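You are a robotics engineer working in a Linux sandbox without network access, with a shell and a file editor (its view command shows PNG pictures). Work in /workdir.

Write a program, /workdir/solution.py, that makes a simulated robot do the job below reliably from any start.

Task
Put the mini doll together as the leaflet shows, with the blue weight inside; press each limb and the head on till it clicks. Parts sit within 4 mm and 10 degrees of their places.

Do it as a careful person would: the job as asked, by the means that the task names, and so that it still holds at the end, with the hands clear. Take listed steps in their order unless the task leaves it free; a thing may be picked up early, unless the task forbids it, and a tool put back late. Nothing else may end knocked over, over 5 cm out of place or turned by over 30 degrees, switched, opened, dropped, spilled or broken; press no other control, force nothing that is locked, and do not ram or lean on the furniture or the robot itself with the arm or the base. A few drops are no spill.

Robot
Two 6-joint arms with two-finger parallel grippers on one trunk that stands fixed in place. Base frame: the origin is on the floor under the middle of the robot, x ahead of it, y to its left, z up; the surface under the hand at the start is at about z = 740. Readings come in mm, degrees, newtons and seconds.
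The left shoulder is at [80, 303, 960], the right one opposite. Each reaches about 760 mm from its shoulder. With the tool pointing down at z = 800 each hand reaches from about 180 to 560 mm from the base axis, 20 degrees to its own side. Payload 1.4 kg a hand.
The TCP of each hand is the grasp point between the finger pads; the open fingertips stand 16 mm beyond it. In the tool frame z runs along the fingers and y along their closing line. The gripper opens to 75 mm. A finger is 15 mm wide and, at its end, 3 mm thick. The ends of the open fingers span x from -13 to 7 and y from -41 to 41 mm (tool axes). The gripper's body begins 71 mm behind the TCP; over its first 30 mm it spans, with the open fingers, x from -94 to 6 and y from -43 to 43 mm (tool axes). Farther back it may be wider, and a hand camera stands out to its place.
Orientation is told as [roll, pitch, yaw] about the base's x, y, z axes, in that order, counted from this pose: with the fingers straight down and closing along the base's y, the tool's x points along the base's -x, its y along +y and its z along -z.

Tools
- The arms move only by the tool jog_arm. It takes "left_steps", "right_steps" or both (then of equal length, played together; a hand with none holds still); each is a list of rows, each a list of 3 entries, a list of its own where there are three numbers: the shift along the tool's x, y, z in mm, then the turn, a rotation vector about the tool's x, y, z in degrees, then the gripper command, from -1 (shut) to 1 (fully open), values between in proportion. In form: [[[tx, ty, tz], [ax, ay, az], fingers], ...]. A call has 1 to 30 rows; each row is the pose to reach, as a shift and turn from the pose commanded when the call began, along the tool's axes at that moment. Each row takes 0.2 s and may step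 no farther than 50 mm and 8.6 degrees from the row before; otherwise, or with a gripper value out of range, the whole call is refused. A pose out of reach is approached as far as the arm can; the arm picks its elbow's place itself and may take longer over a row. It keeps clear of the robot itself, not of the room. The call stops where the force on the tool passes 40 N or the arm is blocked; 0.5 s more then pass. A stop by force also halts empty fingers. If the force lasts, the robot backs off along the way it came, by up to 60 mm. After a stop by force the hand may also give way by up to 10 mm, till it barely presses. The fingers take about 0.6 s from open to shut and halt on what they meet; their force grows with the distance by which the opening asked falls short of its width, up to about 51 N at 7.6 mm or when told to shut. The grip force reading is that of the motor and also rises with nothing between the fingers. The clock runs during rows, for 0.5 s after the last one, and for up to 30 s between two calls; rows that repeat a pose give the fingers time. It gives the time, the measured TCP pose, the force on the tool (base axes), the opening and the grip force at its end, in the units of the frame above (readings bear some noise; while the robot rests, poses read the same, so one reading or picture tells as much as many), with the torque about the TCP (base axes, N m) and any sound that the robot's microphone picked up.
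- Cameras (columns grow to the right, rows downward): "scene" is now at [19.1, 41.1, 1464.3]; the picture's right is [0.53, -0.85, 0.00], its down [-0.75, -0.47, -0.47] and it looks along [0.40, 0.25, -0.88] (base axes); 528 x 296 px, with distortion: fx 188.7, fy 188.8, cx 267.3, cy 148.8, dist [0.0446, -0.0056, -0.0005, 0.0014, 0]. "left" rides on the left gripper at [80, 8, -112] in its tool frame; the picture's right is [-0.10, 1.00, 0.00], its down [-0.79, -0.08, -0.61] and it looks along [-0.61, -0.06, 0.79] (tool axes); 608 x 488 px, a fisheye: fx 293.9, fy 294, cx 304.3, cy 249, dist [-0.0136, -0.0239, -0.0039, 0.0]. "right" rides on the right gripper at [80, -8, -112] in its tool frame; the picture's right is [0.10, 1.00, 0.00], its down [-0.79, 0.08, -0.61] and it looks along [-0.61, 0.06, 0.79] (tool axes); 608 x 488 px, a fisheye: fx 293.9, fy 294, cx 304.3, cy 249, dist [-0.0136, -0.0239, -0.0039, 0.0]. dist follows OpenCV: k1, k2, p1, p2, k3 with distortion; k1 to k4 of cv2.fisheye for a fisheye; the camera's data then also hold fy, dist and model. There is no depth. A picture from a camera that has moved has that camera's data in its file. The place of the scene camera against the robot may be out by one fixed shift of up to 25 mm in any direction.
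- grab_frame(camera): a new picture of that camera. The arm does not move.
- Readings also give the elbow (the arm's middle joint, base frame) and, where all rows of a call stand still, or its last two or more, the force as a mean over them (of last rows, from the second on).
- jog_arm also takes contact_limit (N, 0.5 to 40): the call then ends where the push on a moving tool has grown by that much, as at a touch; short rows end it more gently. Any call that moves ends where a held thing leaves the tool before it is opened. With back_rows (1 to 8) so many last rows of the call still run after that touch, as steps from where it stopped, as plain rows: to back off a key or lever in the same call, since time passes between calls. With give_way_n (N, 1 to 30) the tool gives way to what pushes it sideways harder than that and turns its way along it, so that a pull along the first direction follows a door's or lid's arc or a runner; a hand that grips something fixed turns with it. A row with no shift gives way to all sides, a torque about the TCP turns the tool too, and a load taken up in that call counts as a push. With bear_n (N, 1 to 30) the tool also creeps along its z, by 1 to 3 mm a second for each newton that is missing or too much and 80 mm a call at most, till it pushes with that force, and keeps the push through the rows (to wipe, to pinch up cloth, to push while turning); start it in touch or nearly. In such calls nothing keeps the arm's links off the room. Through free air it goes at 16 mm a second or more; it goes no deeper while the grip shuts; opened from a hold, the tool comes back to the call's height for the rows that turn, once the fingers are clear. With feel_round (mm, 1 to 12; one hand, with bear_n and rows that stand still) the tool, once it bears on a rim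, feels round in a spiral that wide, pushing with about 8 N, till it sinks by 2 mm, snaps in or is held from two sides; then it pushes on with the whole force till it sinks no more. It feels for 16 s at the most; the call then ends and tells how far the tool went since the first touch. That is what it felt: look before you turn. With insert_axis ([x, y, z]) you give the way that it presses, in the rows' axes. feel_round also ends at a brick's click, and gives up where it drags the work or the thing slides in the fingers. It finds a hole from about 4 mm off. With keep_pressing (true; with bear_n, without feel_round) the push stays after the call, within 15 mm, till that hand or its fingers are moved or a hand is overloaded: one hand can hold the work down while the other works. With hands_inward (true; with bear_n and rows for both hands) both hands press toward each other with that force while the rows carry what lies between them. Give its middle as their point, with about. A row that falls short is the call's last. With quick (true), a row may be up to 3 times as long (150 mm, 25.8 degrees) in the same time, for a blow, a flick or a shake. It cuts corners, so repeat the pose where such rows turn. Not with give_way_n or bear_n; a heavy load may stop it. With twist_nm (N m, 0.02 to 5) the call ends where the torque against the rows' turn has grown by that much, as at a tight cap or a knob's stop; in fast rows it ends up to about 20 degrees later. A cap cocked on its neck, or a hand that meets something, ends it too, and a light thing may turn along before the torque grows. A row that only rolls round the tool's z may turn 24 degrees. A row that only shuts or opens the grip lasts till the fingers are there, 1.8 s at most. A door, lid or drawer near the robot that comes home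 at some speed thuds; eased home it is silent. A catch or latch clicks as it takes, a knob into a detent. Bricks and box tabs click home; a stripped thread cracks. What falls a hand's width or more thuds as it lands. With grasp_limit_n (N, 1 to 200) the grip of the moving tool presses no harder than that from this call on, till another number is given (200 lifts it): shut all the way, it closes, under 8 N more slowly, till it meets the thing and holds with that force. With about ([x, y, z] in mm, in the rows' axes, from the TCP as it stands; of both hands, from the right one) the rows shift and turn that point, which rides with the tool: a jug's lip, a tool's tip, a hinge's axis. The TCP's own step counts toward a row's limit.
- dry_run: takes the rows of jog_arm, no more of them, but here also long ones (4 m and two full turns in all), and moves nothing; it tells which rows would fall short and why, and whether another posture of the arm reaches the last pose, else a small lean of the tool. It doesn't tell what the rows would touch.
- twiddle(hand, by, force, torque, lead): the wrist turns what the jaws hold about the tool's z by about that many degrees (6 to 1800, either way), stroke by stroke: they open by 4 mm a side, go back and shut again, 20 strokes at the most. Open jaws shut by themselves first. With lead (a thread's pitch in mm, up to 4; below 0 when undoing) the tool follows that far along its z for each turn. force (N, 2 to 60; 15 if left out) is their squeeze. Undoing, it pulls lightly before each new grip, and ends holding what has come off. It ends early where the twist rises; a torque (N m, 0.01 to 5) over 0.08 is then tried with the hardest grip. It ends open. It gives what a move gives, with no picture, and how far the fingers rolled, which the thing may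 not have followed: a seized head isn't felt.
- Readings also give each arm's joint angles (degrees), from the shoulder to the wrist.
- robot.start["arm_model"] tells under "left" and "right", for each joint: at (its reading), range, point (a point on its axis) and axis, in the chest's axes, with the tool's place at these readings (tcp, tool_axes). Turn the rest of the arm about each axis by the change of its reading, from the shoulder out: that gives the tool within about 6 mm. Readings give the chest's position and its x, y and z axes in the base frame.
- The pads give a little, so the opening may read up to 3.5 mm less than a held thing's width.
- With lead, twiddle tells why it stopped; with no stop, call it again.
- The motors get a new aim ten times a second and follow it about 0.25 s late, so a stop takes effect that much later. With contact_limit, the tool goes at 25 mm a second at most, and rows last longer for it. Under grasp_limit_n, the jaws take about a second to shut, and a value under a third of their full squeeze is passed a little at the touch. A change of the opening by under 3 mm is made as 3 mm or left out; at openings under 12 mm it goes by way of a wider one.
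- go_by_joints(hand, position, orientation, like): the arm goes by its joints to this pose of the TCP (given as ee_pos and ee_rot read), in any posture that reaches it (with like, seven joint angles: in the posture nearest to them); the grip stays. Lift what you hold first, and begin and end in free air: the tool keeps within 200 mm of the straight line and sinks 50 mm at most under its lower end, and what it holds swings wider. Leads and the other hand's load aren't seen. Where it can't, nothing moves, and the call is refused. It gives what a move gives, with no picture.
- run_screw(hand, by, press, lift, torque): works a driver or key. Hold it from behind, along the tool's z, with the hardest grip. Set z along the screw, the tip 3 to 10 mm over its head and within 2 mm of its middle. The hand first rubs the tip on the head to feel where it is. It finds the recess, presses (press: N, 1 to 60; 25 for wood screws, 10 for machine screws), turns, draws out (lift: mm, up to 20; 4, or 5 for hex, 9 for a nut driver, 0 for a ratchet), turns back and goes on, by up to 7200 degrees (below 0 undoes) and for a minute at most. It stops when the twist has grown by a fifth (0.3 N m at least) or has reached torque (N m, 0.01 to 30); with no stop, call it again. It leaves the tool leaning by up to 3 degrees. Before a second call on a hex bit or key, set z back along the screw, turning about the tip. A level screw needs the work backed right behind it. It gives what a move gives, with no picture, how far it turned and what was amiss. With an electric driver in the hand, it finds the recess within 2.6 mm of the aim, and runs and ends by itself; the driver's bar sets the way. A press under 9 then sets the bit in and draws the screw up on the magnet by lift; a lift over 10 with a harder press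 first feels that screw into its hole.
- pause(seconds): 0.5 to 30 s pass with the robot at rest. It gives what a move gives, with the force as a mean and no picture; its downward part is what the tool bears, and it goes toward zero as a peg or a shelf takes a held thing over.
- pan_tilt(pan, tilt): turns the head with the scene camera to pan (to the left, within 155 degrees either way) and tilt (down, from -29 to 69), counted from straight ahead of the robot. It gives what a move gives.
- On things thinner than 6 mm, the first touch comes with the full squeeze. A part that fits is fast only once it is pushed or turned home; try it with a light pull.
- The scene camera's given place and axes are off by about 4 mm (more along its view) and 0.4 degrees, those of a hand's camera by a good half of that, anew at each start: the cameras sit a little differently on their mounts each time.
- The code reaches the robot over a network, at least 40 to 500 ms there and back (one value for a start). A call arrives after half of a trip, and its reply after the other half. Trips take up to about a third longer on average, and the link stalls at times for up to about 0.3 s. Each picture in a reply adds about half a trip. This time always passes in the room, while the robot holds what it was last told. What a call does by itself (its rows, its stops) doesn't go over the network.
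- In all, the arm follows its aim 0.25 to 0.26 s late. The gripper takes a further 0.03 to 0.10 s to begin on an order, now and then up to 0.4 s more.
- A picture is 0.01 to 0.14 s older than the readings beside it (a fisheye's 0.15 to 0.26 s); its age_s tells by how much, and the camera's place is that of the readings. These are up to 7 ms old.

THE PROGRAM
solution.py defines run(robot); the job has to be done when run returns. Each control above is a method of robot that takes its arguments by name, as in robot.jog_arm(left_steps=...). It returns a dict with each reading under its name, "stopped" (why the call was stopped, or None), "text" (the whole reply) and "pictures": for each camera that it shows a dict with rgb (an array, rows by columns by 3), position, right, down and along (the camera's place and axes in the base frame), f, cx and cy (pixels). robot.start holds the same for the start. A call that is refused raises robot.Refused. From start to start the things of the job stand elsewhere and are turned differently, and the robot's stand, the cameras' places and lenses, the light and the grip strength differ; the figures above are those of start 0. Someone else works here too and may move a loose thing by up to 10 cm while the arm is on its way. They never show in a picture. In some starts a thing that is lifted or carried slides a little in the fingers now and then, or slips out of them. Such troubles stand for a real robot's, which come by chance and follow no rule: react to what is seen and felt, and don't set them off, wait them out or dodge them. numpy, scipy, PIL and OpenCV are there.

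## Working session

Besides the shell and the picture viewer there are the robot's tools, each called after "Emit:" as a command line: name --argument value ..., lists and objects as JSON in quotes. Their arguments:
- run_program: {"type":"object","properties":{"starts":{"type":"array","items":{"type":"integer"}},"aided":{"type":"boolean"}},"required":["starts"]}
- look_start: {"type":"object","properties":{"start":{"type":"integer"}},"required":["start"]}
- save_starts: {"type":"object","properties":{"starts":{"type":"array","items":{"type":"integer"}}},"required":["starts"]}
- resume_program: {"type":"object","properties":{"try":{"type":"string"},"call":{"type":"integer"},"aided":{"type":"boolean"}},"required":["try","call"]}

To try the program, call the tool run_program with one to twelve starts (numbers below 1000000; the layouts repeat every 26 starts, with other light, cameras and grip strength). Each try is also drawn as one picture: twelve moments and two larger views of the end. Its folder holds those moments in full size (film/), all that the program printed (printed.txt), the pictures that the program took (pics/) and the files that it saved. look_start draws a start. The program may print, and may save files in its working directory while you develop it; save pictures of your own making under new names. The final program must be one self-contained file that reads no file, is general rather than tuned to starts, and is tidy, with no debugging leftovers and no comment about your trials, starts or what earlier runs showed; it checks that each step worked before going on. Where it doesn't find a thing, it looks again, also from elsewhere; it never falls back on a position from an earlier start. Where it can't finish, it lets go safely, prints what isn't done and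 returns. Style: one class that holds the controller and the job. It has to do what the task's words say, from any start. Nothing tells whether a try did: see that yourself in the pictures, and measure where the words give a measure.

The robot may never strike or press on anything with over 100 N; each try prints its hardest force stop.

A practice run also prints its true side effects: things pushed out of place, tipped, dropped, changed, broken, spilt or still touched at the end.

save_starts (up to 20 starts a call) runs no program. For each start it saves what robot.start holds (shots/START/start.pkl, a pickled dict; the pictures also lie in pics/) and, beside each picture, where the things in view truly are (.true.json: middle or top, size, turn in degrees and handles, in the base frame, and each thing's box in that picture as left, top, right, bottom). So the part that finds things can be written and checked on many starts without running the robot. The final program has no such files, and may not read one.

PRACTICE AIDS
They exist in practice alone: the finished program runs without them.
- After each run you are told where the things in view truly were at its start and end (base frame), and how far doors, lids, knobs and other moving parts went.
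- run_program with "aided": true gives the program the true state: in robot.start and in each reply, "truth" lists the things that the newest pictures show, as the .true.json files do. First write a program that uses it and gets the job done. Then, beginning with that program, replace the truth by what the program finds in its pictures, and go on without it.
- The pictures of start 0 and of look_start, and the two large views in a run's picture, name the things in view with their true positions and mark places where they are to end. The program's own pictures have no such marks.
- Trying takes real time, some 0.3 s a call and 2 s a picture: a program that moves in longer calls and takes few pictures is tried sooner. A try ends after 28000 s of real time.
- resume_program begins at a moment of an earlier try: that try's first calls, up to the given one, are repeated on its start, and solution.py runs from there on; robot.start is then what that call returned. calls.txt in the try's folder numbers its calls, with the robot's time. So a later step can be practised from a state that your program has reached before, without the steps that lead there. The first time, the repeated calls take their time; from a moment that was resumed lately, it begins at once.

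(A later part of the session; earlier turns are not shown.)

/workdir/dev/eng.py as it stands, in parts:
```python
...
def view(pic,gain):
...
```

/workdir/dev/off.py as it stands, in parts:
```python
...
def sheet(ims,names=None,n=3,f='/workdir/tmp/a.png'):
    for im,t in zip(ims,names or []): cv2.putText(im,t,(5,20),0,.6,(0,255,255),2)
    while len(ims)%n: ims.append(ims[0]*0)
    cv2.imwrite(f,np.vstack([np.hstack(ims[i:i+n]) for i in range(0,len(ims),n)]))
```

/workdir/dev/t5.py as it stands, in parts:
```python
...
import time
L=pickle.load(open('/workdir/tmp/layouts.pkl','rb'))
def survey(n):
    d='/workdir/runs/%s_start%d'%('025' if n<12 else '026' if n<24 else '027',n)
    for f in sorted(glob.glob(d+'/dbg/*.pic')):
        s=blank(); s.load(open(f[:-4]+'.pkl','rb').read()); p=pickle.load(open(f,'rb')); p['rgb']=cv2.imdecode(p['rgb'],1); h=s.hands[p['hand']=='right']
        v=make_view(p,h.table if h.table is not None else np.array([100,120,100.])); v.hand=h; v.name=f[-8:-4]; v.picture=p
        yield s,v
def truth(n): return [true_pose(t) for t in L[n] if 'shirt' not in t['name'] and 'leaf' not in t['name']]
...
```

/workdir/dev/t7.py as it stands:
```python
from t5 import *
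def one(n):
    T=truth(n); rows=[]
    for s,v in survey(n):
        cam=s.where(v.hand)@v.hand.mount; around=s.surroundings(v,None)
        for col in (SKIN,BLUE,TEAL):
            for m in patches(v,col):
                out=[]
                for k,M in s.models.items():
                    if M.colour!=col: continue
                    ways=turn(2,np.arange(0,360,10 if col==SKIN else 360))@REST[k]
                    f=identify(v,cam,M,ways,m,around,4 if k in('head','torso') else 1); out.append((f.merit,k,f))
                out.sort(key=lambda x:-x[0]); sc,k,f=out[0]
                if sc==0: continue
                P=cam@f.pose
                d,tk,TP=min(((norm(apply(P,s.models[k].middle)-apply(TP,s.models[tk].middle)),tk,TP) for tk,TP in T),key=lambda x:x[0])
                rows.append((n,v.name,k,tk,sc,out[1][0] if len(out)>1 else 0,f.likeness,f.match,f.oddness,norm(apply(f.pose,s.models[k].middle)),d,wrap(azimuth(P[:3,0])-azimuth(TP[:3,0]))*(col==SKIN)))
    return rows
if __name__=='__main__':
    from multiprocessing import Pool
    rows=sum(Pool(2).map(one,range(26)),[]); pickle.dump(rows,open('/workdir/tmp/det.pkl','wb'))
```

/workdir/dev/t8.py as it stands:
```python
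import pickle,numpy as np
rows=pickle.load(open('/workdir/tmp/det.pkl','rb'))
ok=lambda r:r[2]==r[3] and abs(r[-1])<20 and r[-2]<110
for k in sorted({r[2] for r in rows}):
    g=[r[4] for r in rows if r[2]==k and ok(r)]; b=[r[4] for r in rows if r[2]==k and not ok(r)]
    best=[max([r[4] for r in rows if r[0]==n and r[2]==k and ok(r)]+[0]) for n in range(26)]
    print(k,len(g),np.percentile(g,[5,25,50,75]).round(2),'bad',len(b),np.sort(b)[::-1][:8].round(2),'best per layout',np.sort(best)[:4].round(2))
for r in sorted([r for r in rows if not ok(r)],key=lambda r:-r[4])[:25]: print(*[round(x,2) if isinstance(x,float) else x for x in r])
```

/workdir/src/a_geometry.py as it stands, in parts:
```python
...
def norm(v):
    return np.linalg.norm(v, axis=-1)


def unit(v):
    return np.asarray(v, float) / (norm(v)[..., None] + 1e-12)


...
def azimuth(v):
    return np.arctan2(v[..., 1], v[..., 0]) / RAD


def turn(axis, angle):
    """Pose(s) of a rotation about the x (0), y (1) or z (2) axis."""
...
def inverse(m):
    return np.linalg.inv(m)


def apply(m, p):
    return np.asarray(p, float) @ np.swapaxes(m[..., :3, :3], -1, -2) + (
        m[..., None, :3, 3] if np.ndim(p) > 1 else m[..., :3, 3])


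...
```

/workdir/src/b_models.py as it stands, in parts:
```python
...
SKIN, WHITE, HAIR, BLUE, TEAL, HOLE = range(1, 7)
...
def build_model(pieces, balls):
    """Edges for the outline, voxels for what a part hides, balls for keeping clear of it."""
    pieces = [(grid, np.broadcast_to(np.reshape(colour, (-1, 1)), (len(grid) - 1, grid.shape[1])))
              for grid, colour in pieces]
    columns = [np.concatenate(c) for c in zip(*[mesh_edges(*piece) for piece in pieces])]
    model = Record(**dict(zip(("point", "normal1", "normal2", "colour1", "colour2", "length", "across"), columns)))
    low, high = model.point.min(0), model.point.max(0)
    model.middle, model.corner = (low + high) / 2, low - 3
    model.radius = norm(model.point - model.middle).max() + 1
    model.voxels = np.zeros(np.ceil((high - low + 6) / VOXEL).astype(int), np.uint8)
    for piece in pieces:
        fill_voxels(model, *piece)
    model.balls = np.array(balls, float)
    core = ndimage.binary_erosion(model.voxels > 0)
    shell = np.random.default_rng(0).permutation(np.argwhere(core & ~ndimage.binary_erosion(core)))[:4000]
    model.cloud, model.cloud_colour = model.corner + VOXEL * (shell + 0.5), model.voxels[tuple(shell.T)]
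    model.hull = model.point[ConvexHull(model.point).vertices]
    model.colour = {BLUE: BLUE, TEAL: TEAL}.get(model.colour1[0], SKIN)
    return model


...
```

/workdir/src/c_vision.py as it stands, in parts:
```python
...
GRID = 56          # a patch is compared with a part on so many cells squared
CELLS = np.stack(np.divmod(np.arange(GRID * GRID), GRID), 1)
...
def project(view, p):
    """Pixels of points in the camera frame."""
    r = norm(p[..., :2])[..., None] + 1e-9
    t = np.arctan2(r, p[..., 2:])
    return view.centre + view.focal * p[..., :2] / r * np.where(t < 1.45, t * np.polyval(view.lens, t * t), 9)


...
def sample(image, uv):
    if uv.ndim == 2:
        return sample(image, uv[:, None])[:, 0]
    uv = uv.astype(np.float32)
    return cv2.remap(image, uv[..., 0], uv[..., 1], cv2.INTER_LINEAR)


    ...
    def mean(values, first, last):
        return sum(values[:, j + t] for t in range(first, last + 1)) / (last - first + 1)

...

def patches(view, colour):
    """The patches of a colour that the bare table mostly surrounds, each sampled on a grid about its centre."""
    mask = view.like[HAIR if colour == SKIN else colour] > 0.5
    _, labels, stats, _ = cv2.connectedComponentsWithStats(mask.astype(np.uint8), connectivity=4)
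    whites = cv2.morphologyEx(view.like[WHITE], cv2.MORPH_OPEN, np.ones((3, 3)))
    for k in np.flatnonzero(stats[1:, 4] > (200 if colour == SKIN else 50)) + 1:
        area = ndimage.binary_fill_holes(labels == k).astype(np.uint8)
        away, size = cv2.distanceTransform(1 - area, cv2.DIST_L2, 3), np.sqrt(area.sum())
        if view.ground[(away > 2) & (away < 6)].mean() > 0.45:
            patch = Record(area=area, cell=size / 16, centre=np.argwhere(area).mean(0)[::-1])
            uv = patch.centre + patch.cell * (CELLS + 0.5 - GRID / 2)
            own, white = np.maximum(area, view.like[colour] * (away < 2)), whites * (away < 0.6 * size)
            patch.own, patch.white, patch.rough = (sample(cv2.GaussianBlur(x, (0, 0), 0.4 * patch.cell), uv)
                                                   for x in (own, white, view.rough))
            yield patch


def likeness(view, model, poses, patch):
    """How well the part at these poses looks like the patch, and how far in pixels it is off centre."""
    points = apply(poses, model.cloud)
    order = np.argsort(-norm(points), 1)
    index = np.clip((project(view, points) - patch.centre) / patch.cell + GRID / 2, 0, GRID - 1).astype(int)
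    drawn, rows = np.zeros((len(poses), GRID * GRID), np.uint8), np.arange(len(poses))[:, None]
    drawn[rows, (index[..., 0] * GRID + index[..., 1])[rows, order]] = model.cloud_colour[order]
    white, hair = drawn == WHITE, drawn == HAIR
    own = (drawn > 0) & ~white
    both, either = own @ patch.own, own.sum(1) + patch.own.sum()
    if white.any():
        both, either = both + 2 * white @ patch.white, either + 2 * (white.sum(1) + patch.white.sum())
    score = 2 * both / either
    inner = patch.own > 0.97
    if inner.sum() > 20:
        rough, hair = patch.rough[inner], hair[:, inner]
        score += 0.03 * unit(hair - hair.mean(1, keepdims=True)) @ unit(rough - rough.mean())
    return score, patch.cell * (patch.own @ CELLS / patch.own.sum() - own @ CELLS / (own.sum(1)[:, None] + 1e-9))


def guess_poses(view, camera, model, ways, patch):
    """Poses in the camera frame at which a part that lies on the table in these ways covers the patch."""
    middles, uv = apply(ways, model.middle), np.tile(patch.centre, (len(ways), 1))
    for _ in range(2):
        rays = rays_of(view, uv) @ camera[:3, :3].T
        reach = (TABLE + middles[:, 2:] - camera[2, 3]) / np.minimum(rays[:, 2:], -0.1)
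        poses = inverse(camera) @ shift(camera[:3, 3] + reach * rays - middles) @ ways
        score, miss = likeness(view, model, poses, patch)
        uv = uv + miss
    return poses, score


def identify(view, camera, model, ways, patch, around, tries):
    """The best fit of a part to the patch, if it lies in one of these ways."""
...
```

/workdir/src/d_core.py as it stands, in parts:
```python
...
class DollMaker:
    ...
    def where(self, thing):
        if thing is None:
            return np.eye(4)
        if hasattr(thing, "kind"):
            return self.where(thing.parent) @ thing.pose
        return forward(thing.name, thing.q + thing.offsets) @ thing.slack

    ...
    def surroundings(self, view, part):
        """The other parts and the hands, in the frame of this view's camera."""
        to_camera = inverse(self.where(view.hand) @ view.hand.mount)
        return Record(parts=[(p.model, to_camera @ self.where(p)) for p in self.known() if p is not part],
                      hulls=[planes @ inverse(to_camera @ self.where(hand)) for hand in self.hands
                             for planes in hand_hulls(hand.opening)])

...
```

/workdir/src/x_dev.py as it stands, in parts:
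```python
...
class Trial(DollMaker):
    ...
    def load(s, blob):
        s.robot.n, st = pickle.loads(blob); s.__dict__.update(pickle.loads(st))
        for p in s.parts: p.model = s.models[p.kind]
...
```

```bash
cd /workdir; python3 - <<'E'
p='src/b_models.py'; s=open(p).read()
s=s.replace('''    core = ndimage.binary_erosion(model.voxels > 0)
    shell = np.random.default_rng(0).permutation(np.argwhere(core & ~ndimage.binary_erosion(core)))[:4000]
''','''    solid = model.voxels > 0
    shell = np.random.default_rng(0).permutation(np.argwhere(solid & ~ndimage.binary_erosion(solid)))[:3500]
''')
open(p,'w').write(s)
p='src/c_vision.py'; s=open(p).read()
s=s.replace('''            patch.own, patch.white, patch.rough = (sample(cv2.GaussianBlur(x, (0, 0), 0.4 * patch.cell), uv)
                                                   for x in (own, white, view.rough))
''','''            own, white, patch.rough = (sample(cv2.GaussianBlur(x, (0, 0), 0.5 * patch.cell), uv)
                                       for x in (own, white, view.rough))
            patch.own, patch.white, patch.inner = np.minimum(3 * own, 1), np.minimum(2 * white, 1), own > 0.98
''')
s=s.replace('''    inner = patch.own > 0.97
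    if inner.sum() > 20:
        rough, hair = patch.rough[inner], hair[:, inner]
''','''    if patch.inner.sum() > 20:
        rough, hair = patch.rough[patch.inner], hair[:, patch.inner]
''')
open(p,'w').write(s)
import pickle
L=pickle.load(open('tmp/layouts.pkl','rb'))
for n in L: 
    names=[t['name'].split()[-1] for t in L[n]]
    if len([x for x in names if x not in('t-shirt','leaflet')])!=8: print(n,names)
print(L[0][-1], L[0][-2])
E
cd dev; time OMP_NUM_THREADS=1 OPENBLAS_NUM_THREADS=1 python3 t7.py; python3 t8.py
```

```text
7 ['torso', 'weight', 'leg', 'leg', 'arm', 'arm', 'head', 't-shirt']
9 ['torso', 'weight', 'leg', 'leg', 'arm', 'arm', 'head']
13 ['torso', 'weight', 'leg', 'leg', 'arm', 'arm', 'head']
{'name': 'magnetic soother', 'centre': [275.0, 152.0, 748.0], 'size': [21.0, 21.0, 15.0], 'yaw': -89.0, 'tilt': 0, 'foot_top_z': [740.0, 755.0], 'box': [420, 122, 438, 139]} {'name': 'mini doll head', 'centre': [477.0, 162.0, 774.0], 'size': [61.0, 64.0, 68.0], 'yaw': -143.0, 'tilt': 0, 'foot_top_z': [740.0, 808.0], 'box': [402, 244, 423, 265]}
head 157 [0.78 0.87 0.92 0.95] bad 184 [0.97 0.93 0.92 0.91 0.89 0.89 0.87 0.87] best per layout [0.87 0.88 0.89 0.9 ]
left arm 147 [0.77 0.84 0.89 0.91] bad 10 [0.9  0.86 0.64 0.62 0.5  0.48 0.48 0.47] best per layout [0.83 0.88 0.89 0.89]
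leg 359 [0.72 0.88 0.92 0.94] bad 11 [0.83 0.78 0.72 0.66 0.53 0.48 0.45 0.44] best per layout [0.94 0.95 0.95 0.95]
right arm 146 [0.81 0.87 0.9  0.92] bad 15 [0.72 0.71 0.7  0.69 0.68 0.67 0.64 0.63] best per layout [0.87 0.87 0.9  0.91]
soother 139 [0.48 0.77 0.82 0.85] bad 19 [0.84 0.83 0.83 0.82 0.82 0.82 0.81 0.81] best per layout [0.   0.   0.   0.74]
torso 5 [0.7  0.71 0.71 0.74] bad 1 [0.61] best per layout [0. 0. 0. 0.]
weight 174 [0.84 0.92 0.93 0.94] bad 3 [0.87 0.78 0.37] best per layout [0.53 0.84 0.93 0.93]
7 0010 head head 0.97 0.0 0.95 1.03 0.14 705.23 26.41 -53.69
7 0014 head head 0.93 0.0 0.97 0.91 0.26 742.83 25.04 -32.22
24 0006 head right arm 0.92 0.0 0.97 0.87 1.02 633.73 30.56 94.97
7 0008 head head 0.91 0.0 0.96 0.88 0.1 737.84 30.26 -35.15
24 0010 left arm leg 0.9 0.51 0.92 0.98 2.29 488.84 43.04 75.4
24 0023 head head 0.89 0.0 0.95 0.86 2.13 614.46 48.58 -39.99
0 0025 head head 0.89 0.33 0.9 0.97 1.01 573.18 31.33 -44.65
22 0027 head head 0.87 0.0 0.95 0.81 1.24 558.22 21.08 -20.19
18 0019 weight right arm 0.87 0 0.92 0.88 1.19 761.61 58.15 -0.0
5 0023 head head 0.87 0.0 0.95 0.81 1.73 572.44 33.6 -26.12
1 0017 head head 0.86 0.0 0.94 0.81 0.38 718.88 30.15 54.94
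24 0012 left arm leg 0.86 0.53 0.91 0.92 4.98 454.38 54.3 75.84
10 0010 head head 0.85 0.46 0.9 0.91 1.85 510.03 3.26 55.4
18 0006 head weight 0.85 0.0 0.95 0.76 0.65 579.95 62.98 112.55
6 0010 head torso 0.85 0.0 0.95 0.75 0.67 343.19 19.9 -103.67
23 0020 head torso 0.85 0.67 0.96 0.74 0.82 499.62 10.04 44.21
0 0010 head torso 0.85 0.0 0.95 0.76 1.11 341.93 10.78 49.07
3 0008 head torso 0.84 0.0 0.96 0.74 2.27 389.49 16.89 40.14
7 0010 soother left arm 0.84 0 0.85 0.97 0.08 603.47 110.43 0.0
18 0012 head head 0.84 0.0 0.94 0.77 3.92 540.69 62.74 22.2
10 0006 head torso 0.84 0.62 0.95 0.72 1.35 539.91 12.13 -27.56
16 0008 head torso 0.84 0.0 0.95 0.73 1.96 384.85 18.99 96.2
3 0006 head torso 0.83 0.0 0.96 0.71 3.1 484.55 24.63 -55.06
8 0008 head head 0.83 0.0 0.93 0.74 0.22 662.75 35.49 44.99
18 0014 leg soother 0.83 0.53 0.91 0.84 2.67 494.93 54.26 160.51
real	2m35.816s
user	4m48.528s
sys	0m0.298s
```

```bash
cd /workdir; cat > dev/t9.py <<'E'
from t5 import *
ims=[]
for n,name in ((6,'0010'),(0,'0010'),(3,'0008')):
  for s,v in survey(n):
    if v.name!=name: continue
    cam=s.where(v.hand)@v.hand.mount; M=s.models['torso']; TP=[P for k,P in truth(n) if k=='torso'][0]
    uv=project(v,apply(inverse(cam)@TP,M.middle))
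    m=min(patches(v,SKIN),key=lambda m:norm(m.centre-uv))
    ways=turn(2,azimuth(TP[:3,0])+np.arange(0,360,10))
    P,sc=guess_poses(v,cam,M,ways,m); print(sc)
    points=apply(P[0],M.cloud); o=np.argsort(-norm(points)); ix=np.clip((project(v,points)-m.centre)/m.cell+GRID/2,0,GRID-1).astype(int)
    d=np.zeros(GRID*GRID,np.uint8); d[(ix[:,0]*GRID+ix[:,1])[o]]=M.cloud_colour[o]
    g=lambda x:cv2.resize((np.dstack([a.reshape(GRID,GRID).T for a in x])*255).astype(np.uint8),(400,400),interpolation=0)
    ims+=[g([m.white,m.own,m.own*0]),g([d==WHITE,d==SKIN,d==HOLE])]
    f=identify(v,cam,M,ways,m,s.surroundings(v,None),4); print(f.merit,getattr(f,'match',0))
sheet(ims,n=2)
E
cd dev; python3 t9.py
```

```text
[0.7  0.68 0.62 0.59 0.58 0.59 0.62 0.63 0.6  0.56 0.57 0.58 0.58 0.6  0.62 0.6  0.63 0.66 0.65 0.66 0.66 0.62 0.62 0.62 0.61 0.59 0.61 0.59 0.59 0.61 0.62 0.6  0.61 0.6  0.59 0.66]
0.0 0
[0.72 0.68 0.66 0.66 0.64 0.62 0.6  0.61 0.58 0.61 0.62 0.6  0.62 0.61 0.63 0.61 0.63 0.65 0.63 0.65 0.62 0.58 0.59 0.57 0.56 0.59 0.6  0.61 0.6  0.57 0.58 0.59 0.61 0.64 0.69 0.7 ]
0.0 0
[0.57 0.58 0.55 0.53 0.53 0.52 0.52 0.53 0.55 0.53 0.55 0.55 0.56 0.59 0.61 0.61 0.62 0.62 0.62 0.63 0.62 0.6  0.58 0.57 0.56 0.54 0.53 0.53 0.54 0.53 0.52 0.53 0.53 0.53 0.55 0.56]
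0.0 0
```

View /workdir/tmp/a.png

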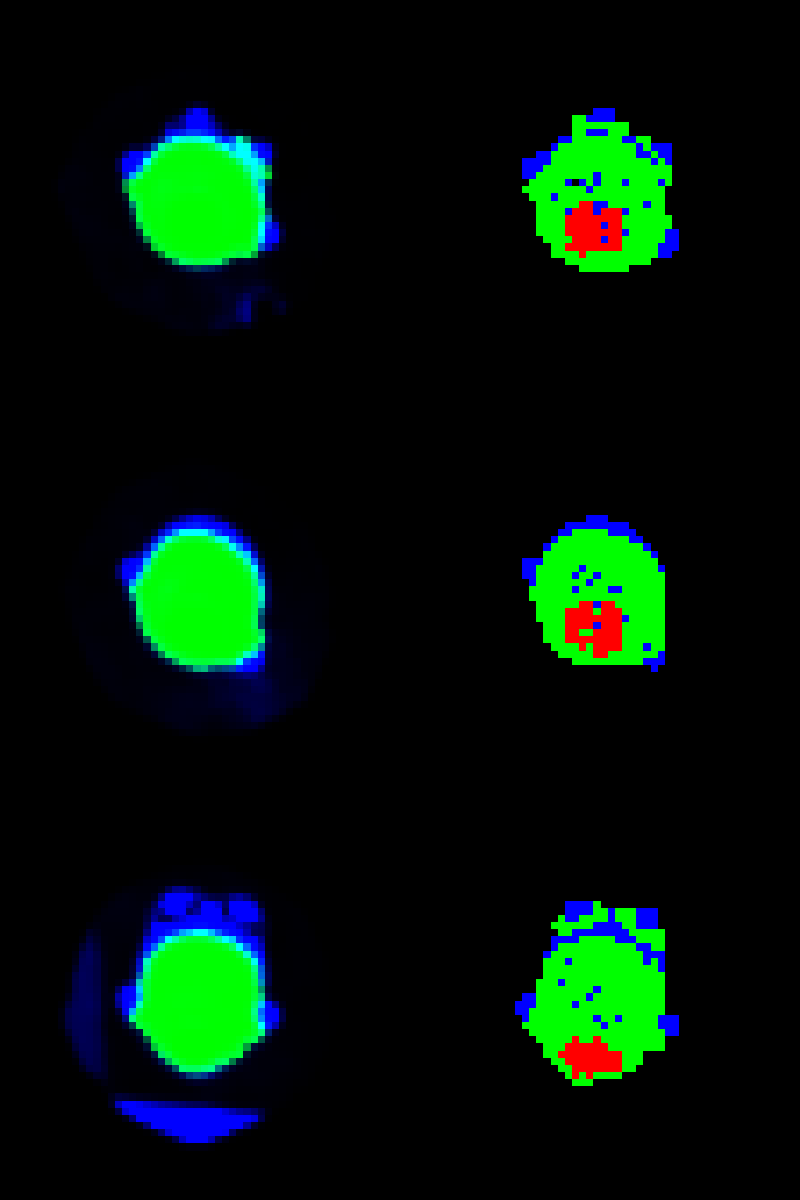

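```bash
cd /workdir; python3 - <<'E'
p='src/b_models.py'; s=open(p).read()
s=s.replace('''    model.hull = ''','''    model.cloud_normal = -unit(np.stack(np.gradient(ndimage.gaussian_filter(solid * 1.0, 1.5)), -1)[tuple(shell.T)])
    model.hull = ''')
open(p,'w').write(s)
p='src/c_vision.py'; s=open(p).read()
a=s.index('def patches(view, colour):'); b=s.index('def guess_poses(')
s=s[:a]+'''def patches(view, colour):
    """The patches of a colour that the bare table mostly surrounds, each sampled on a grid about its centre."""
    labels = ndimage.label(view.like[HAIR if colour == SKIN else colour] > 0.5)[0]
    whites = ndimage.label(ndimage.binary_opening(view.like[WHITE] > 0.5, np.ones((3, 3))))[0]
    for k in np.flatnonzero(np.bincount(labels.ravel())[1:] > (200 if colour == SKIN else 50)) + 1:
        own = labels == k
        away, size = cv2.distanceTransform((~own).astype(np.uint8), cv2.DIST_L2, 3), np.sqrt(own.sum())
        if view.ground[(away > 2) & (away < 6)].mean() < 0.4:
            continue
        white = np.isin(whites, np.setdiff1d(whites[away < 0.3 * size], whites[away > 0.8 * size]))
        own |= np.isin(labels, np.setdiff1d(labels[ndimage.binary_dilation(white, iterations=2)],
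                                            labels[away > 0.8 * size]))
        own = ndimage.binary_fill_holes(own | white) & ~white
        patch = Record(area=own | white, cell=size / 16, centre=np.argwhere(own).mean(0)[::-1])
        uv = patch.centre + patch.cell * (CELLS + 0.5 - GRID / 2)
        own, white, patch.rough = (sample(cv2.GaussianBlur(x.astype(np.float32), (0, 0), 0.5 * patch.cell), uv)
                                   for x in (own, white, view.rough))
        cover = np.minimum(3, 1 / (own + white + 1e-6))
        patch.own, patch.white, patch.inner = own * cover, white * cover, own > 0.98
        yield patch


def likeness(view, model, poses, patch):
    """How well the part at these poses looks like the patch, and how far in pixels it is off centre."""
    points = apply(poses, model.cloud)
    index = np.clip((project(view, points) - patch.centre) / patch.cell + GRID / 2, 0, GRID - 1).astype(int)
    facing = (points * (model.cloud_normal @ np.swapaxes(poses[:, :3, :3], 1, 2))).sum(2) < 0
    index = (index[..., 0] * GRID + index[..., 1]) * facing
    order, rows = np.argsort(-norm(points), 1), np.arange(len(poses))[:, None]
    drawn = np.zeros((len(poses), GRID * GRID), np.uint8)
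    drawn[rows, index[rows, order]] = model.cloud_colour[order]
    drawn[:, 0] = 0
    white = drawn == WHITE
    own = (drawn > 0) & ~white
    both = (drawn > 0) @ (patch.own + patch.white) + own @ patch.own + white @ patch.white
    score = both / ((drawn > 0).sum(1) + patch.own.sum() + patch.white.sum())
    if patch.inner.sum() > 20:
        rough, hair = patch.rough[patch.inner], drawn[:, patch.inner] == HAIR
        score += 0.04 * unit(hair - hair.mean(1, keepdims=True)) @ unit(rough - rough.mean())
    return score, patch.cell * (patch.own @ CELLS / patch.own.sum() - own @ CELLS / (own.sum(1)[:, None] + 1e-9))


'''+s[b:]
open(p,'w').write(s)
E
cd dev; python3 t9.py;  time OMP_NUM_THREADS=1 OPENBLAS_NUM_THREADS=1 python3 t7.py; python3 t8.py
```

```text
[0.87 0.83 0.8  0.79 0.77 0.77 0.78 0.81 0.8  0.77 0.77 0.76 0.76 0.77 0.78 0.78 0.81 0.82 0.82 0.82 0.81 0.8  0.78 0.77 0.78 0.78 0.79 0.78 0.78 0.78 0.77 0.77 0.79 0.79 0.8  0.82]
0.7806612646439384 0.7506954646787775
[0.88 0.86 0.82 0.83 0.8  0.8  0.8  0.8  0.81 0.8  0.8  0.8  0.79 0.79 0.8  0.8  0.81 0.82 0.84 0.83 0.81 0.79 0.78 0.78 0.79 0.8  0.8  0.81 0.81 0.81 0.8  0.81 0.82 0.84 0.85 0.88]
0.8679197706950648 0.9449015766703652
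[0.85 0.84 0.81 0.79 0.79 0.78 0.78 0.79 0.79 0.78 0.78 0.79 0.79 0.8  0.81 0.83 0.83 0.84 0.84 0.82 0.81 0.81 0.8  0.78 0.77 0.77 0.77 0.76 0.78 0.78 0.78 0.79 0.8  0.79 0.81 0.83]
0.8161392966116632 0.8471819781338049
head 155 [0.73 0.85 0.91 0.95] bad 44 [0.93 0.91 0.9  0.89 0.89 0.88 0.87 0.86] best per layout [0.86 0.87 0.87 0.89]
left arm 146 [0.73 0.81 0.87 0.91] bad 8 [0.88 0.82 0.64 0.55 0.48 0.47 0.45 0.42] best per layout [0.83 0.88 0.89 0.89]
leg 354 [0.68 0.87 0.91 0.94] bad 12 [0.79 0.72 0.71 0.66 0.57 0.49 0.45 0.44] best per layout [0.94 0.94 0.95 0.95]
right arm 146 [0.78 0.86 0.9  0.92] bad 17 [0.71 0.68 0.68 0.68 0.67 0.66 0.61 0.61] best per layout [0.88 0.88 0.9  0.9 ]
soother 144 [0.49 0.83 0.87 0.9 ] bad 19 [0.91 0.9  0.9  0.9  0.89 0.89 0.89 0.88] best per layout [0.   0.   0.   0.85]
torso 127 [0.72 0.78 0.82 0.83] bad 22 [0.8  0.77 0.72 0.72 0.71 0.66 0.66 0.65] best per layout [0.79 0.81 0.81 0.82]
weight 182 [0.74 0.91 0.93 0.94] bad 2 [0.84 0.45] best per layout [0.74 0.9  0.92 0.93]
7 0014 head head 0.93 0.0 0.97 0.91 0.26 743.16 24.82 -32.17
7 0008 head head 0.91 0.0 0.97 0.87 0.19 737.3 30.18 -43.87
13 0010 soother left arm 0.91 0 0.91 1.0 0.01 595.72 83.14 0.0
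7 0010 soother left arm 0.9 0 0.92 0.97 0.08 603.63 110.32 0.0
7 0012 soother left arm 0.9 0 0.92 0.96 0.02 559.15 96.64 0.0
13 0012 soother weight 0.9 0 0.92 0.96 0.01 561.84 78.19 0.0
4 0020 head head 0.9 0.0 0.97 0.81 0.22 604.45 27.34 24.07
24 0006 head right arm 0.89 0.0 0.97 0.82 1.13 636.62 32.31 103.26
7 0021 soother leg 0.89 0 0.91 0.96 0.08 528.66 105.36 -0.0
9 0021 soother left arm 0.89 0 0.9 0.97 0.11 587.91 136.21 0.0
9 0023 soother right arm 0.89 0 0.9 0.97 0.11 546.36 141.73 -0.0
1 0017 head head 0.89 0.0 0.93 0.9 0.3 712.48 32.69 -25.65
7 0023 soother left arm 0.88 0 0.91 0.94 0.03 489.41 97.9 0.0
9 0014 soother right arm 0.88 0 0.9 0.95 0.09 570.26 126.5 -0.0
7 0014 soother left arm 0.88 0 0.9 0.97 0.05 618.92 104.9 0.0
0 0025 head head 0.88 0.32 0.89 0.97 1.08 573.5 31.59 -44.33
24 0010 left arm leg 0.88 0.48 0.89 0.98 2.42 488.74 43.13 75.45
6 0025 head head 0.87 0.0 0.94 0.85 2.18 406.2 27.12 -173.82
9 0012 soother right arm 0.87 0 0.91 0.92 0.55 521.89 142.64 -0.0
7 0019 soother left arm 0.87 0 0.88 0.98 0.12 628.43 72.87 0.0
9 0025 soother right arm 0.87 0 0.89 0.96 0.11 610.62 136.96 -0.0
13 0012 head head 0.86 0.0 0.94 0.81 1.12 662.85 7.33 62.27
24 0023 head head 0.86 0.47 0.94 0.83 1.91 618.18 50.72 -51.59
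2 0012 head head 0.86 0.41 0.95 0.8 1.95 503.42 32.71 64.55
13 0025 soother weight 0.86 0 0.87 0.96 0.11 609.16 50.85 0.0
real	3m25.515s
user	6m4.361s
sys	0m0.336s
```

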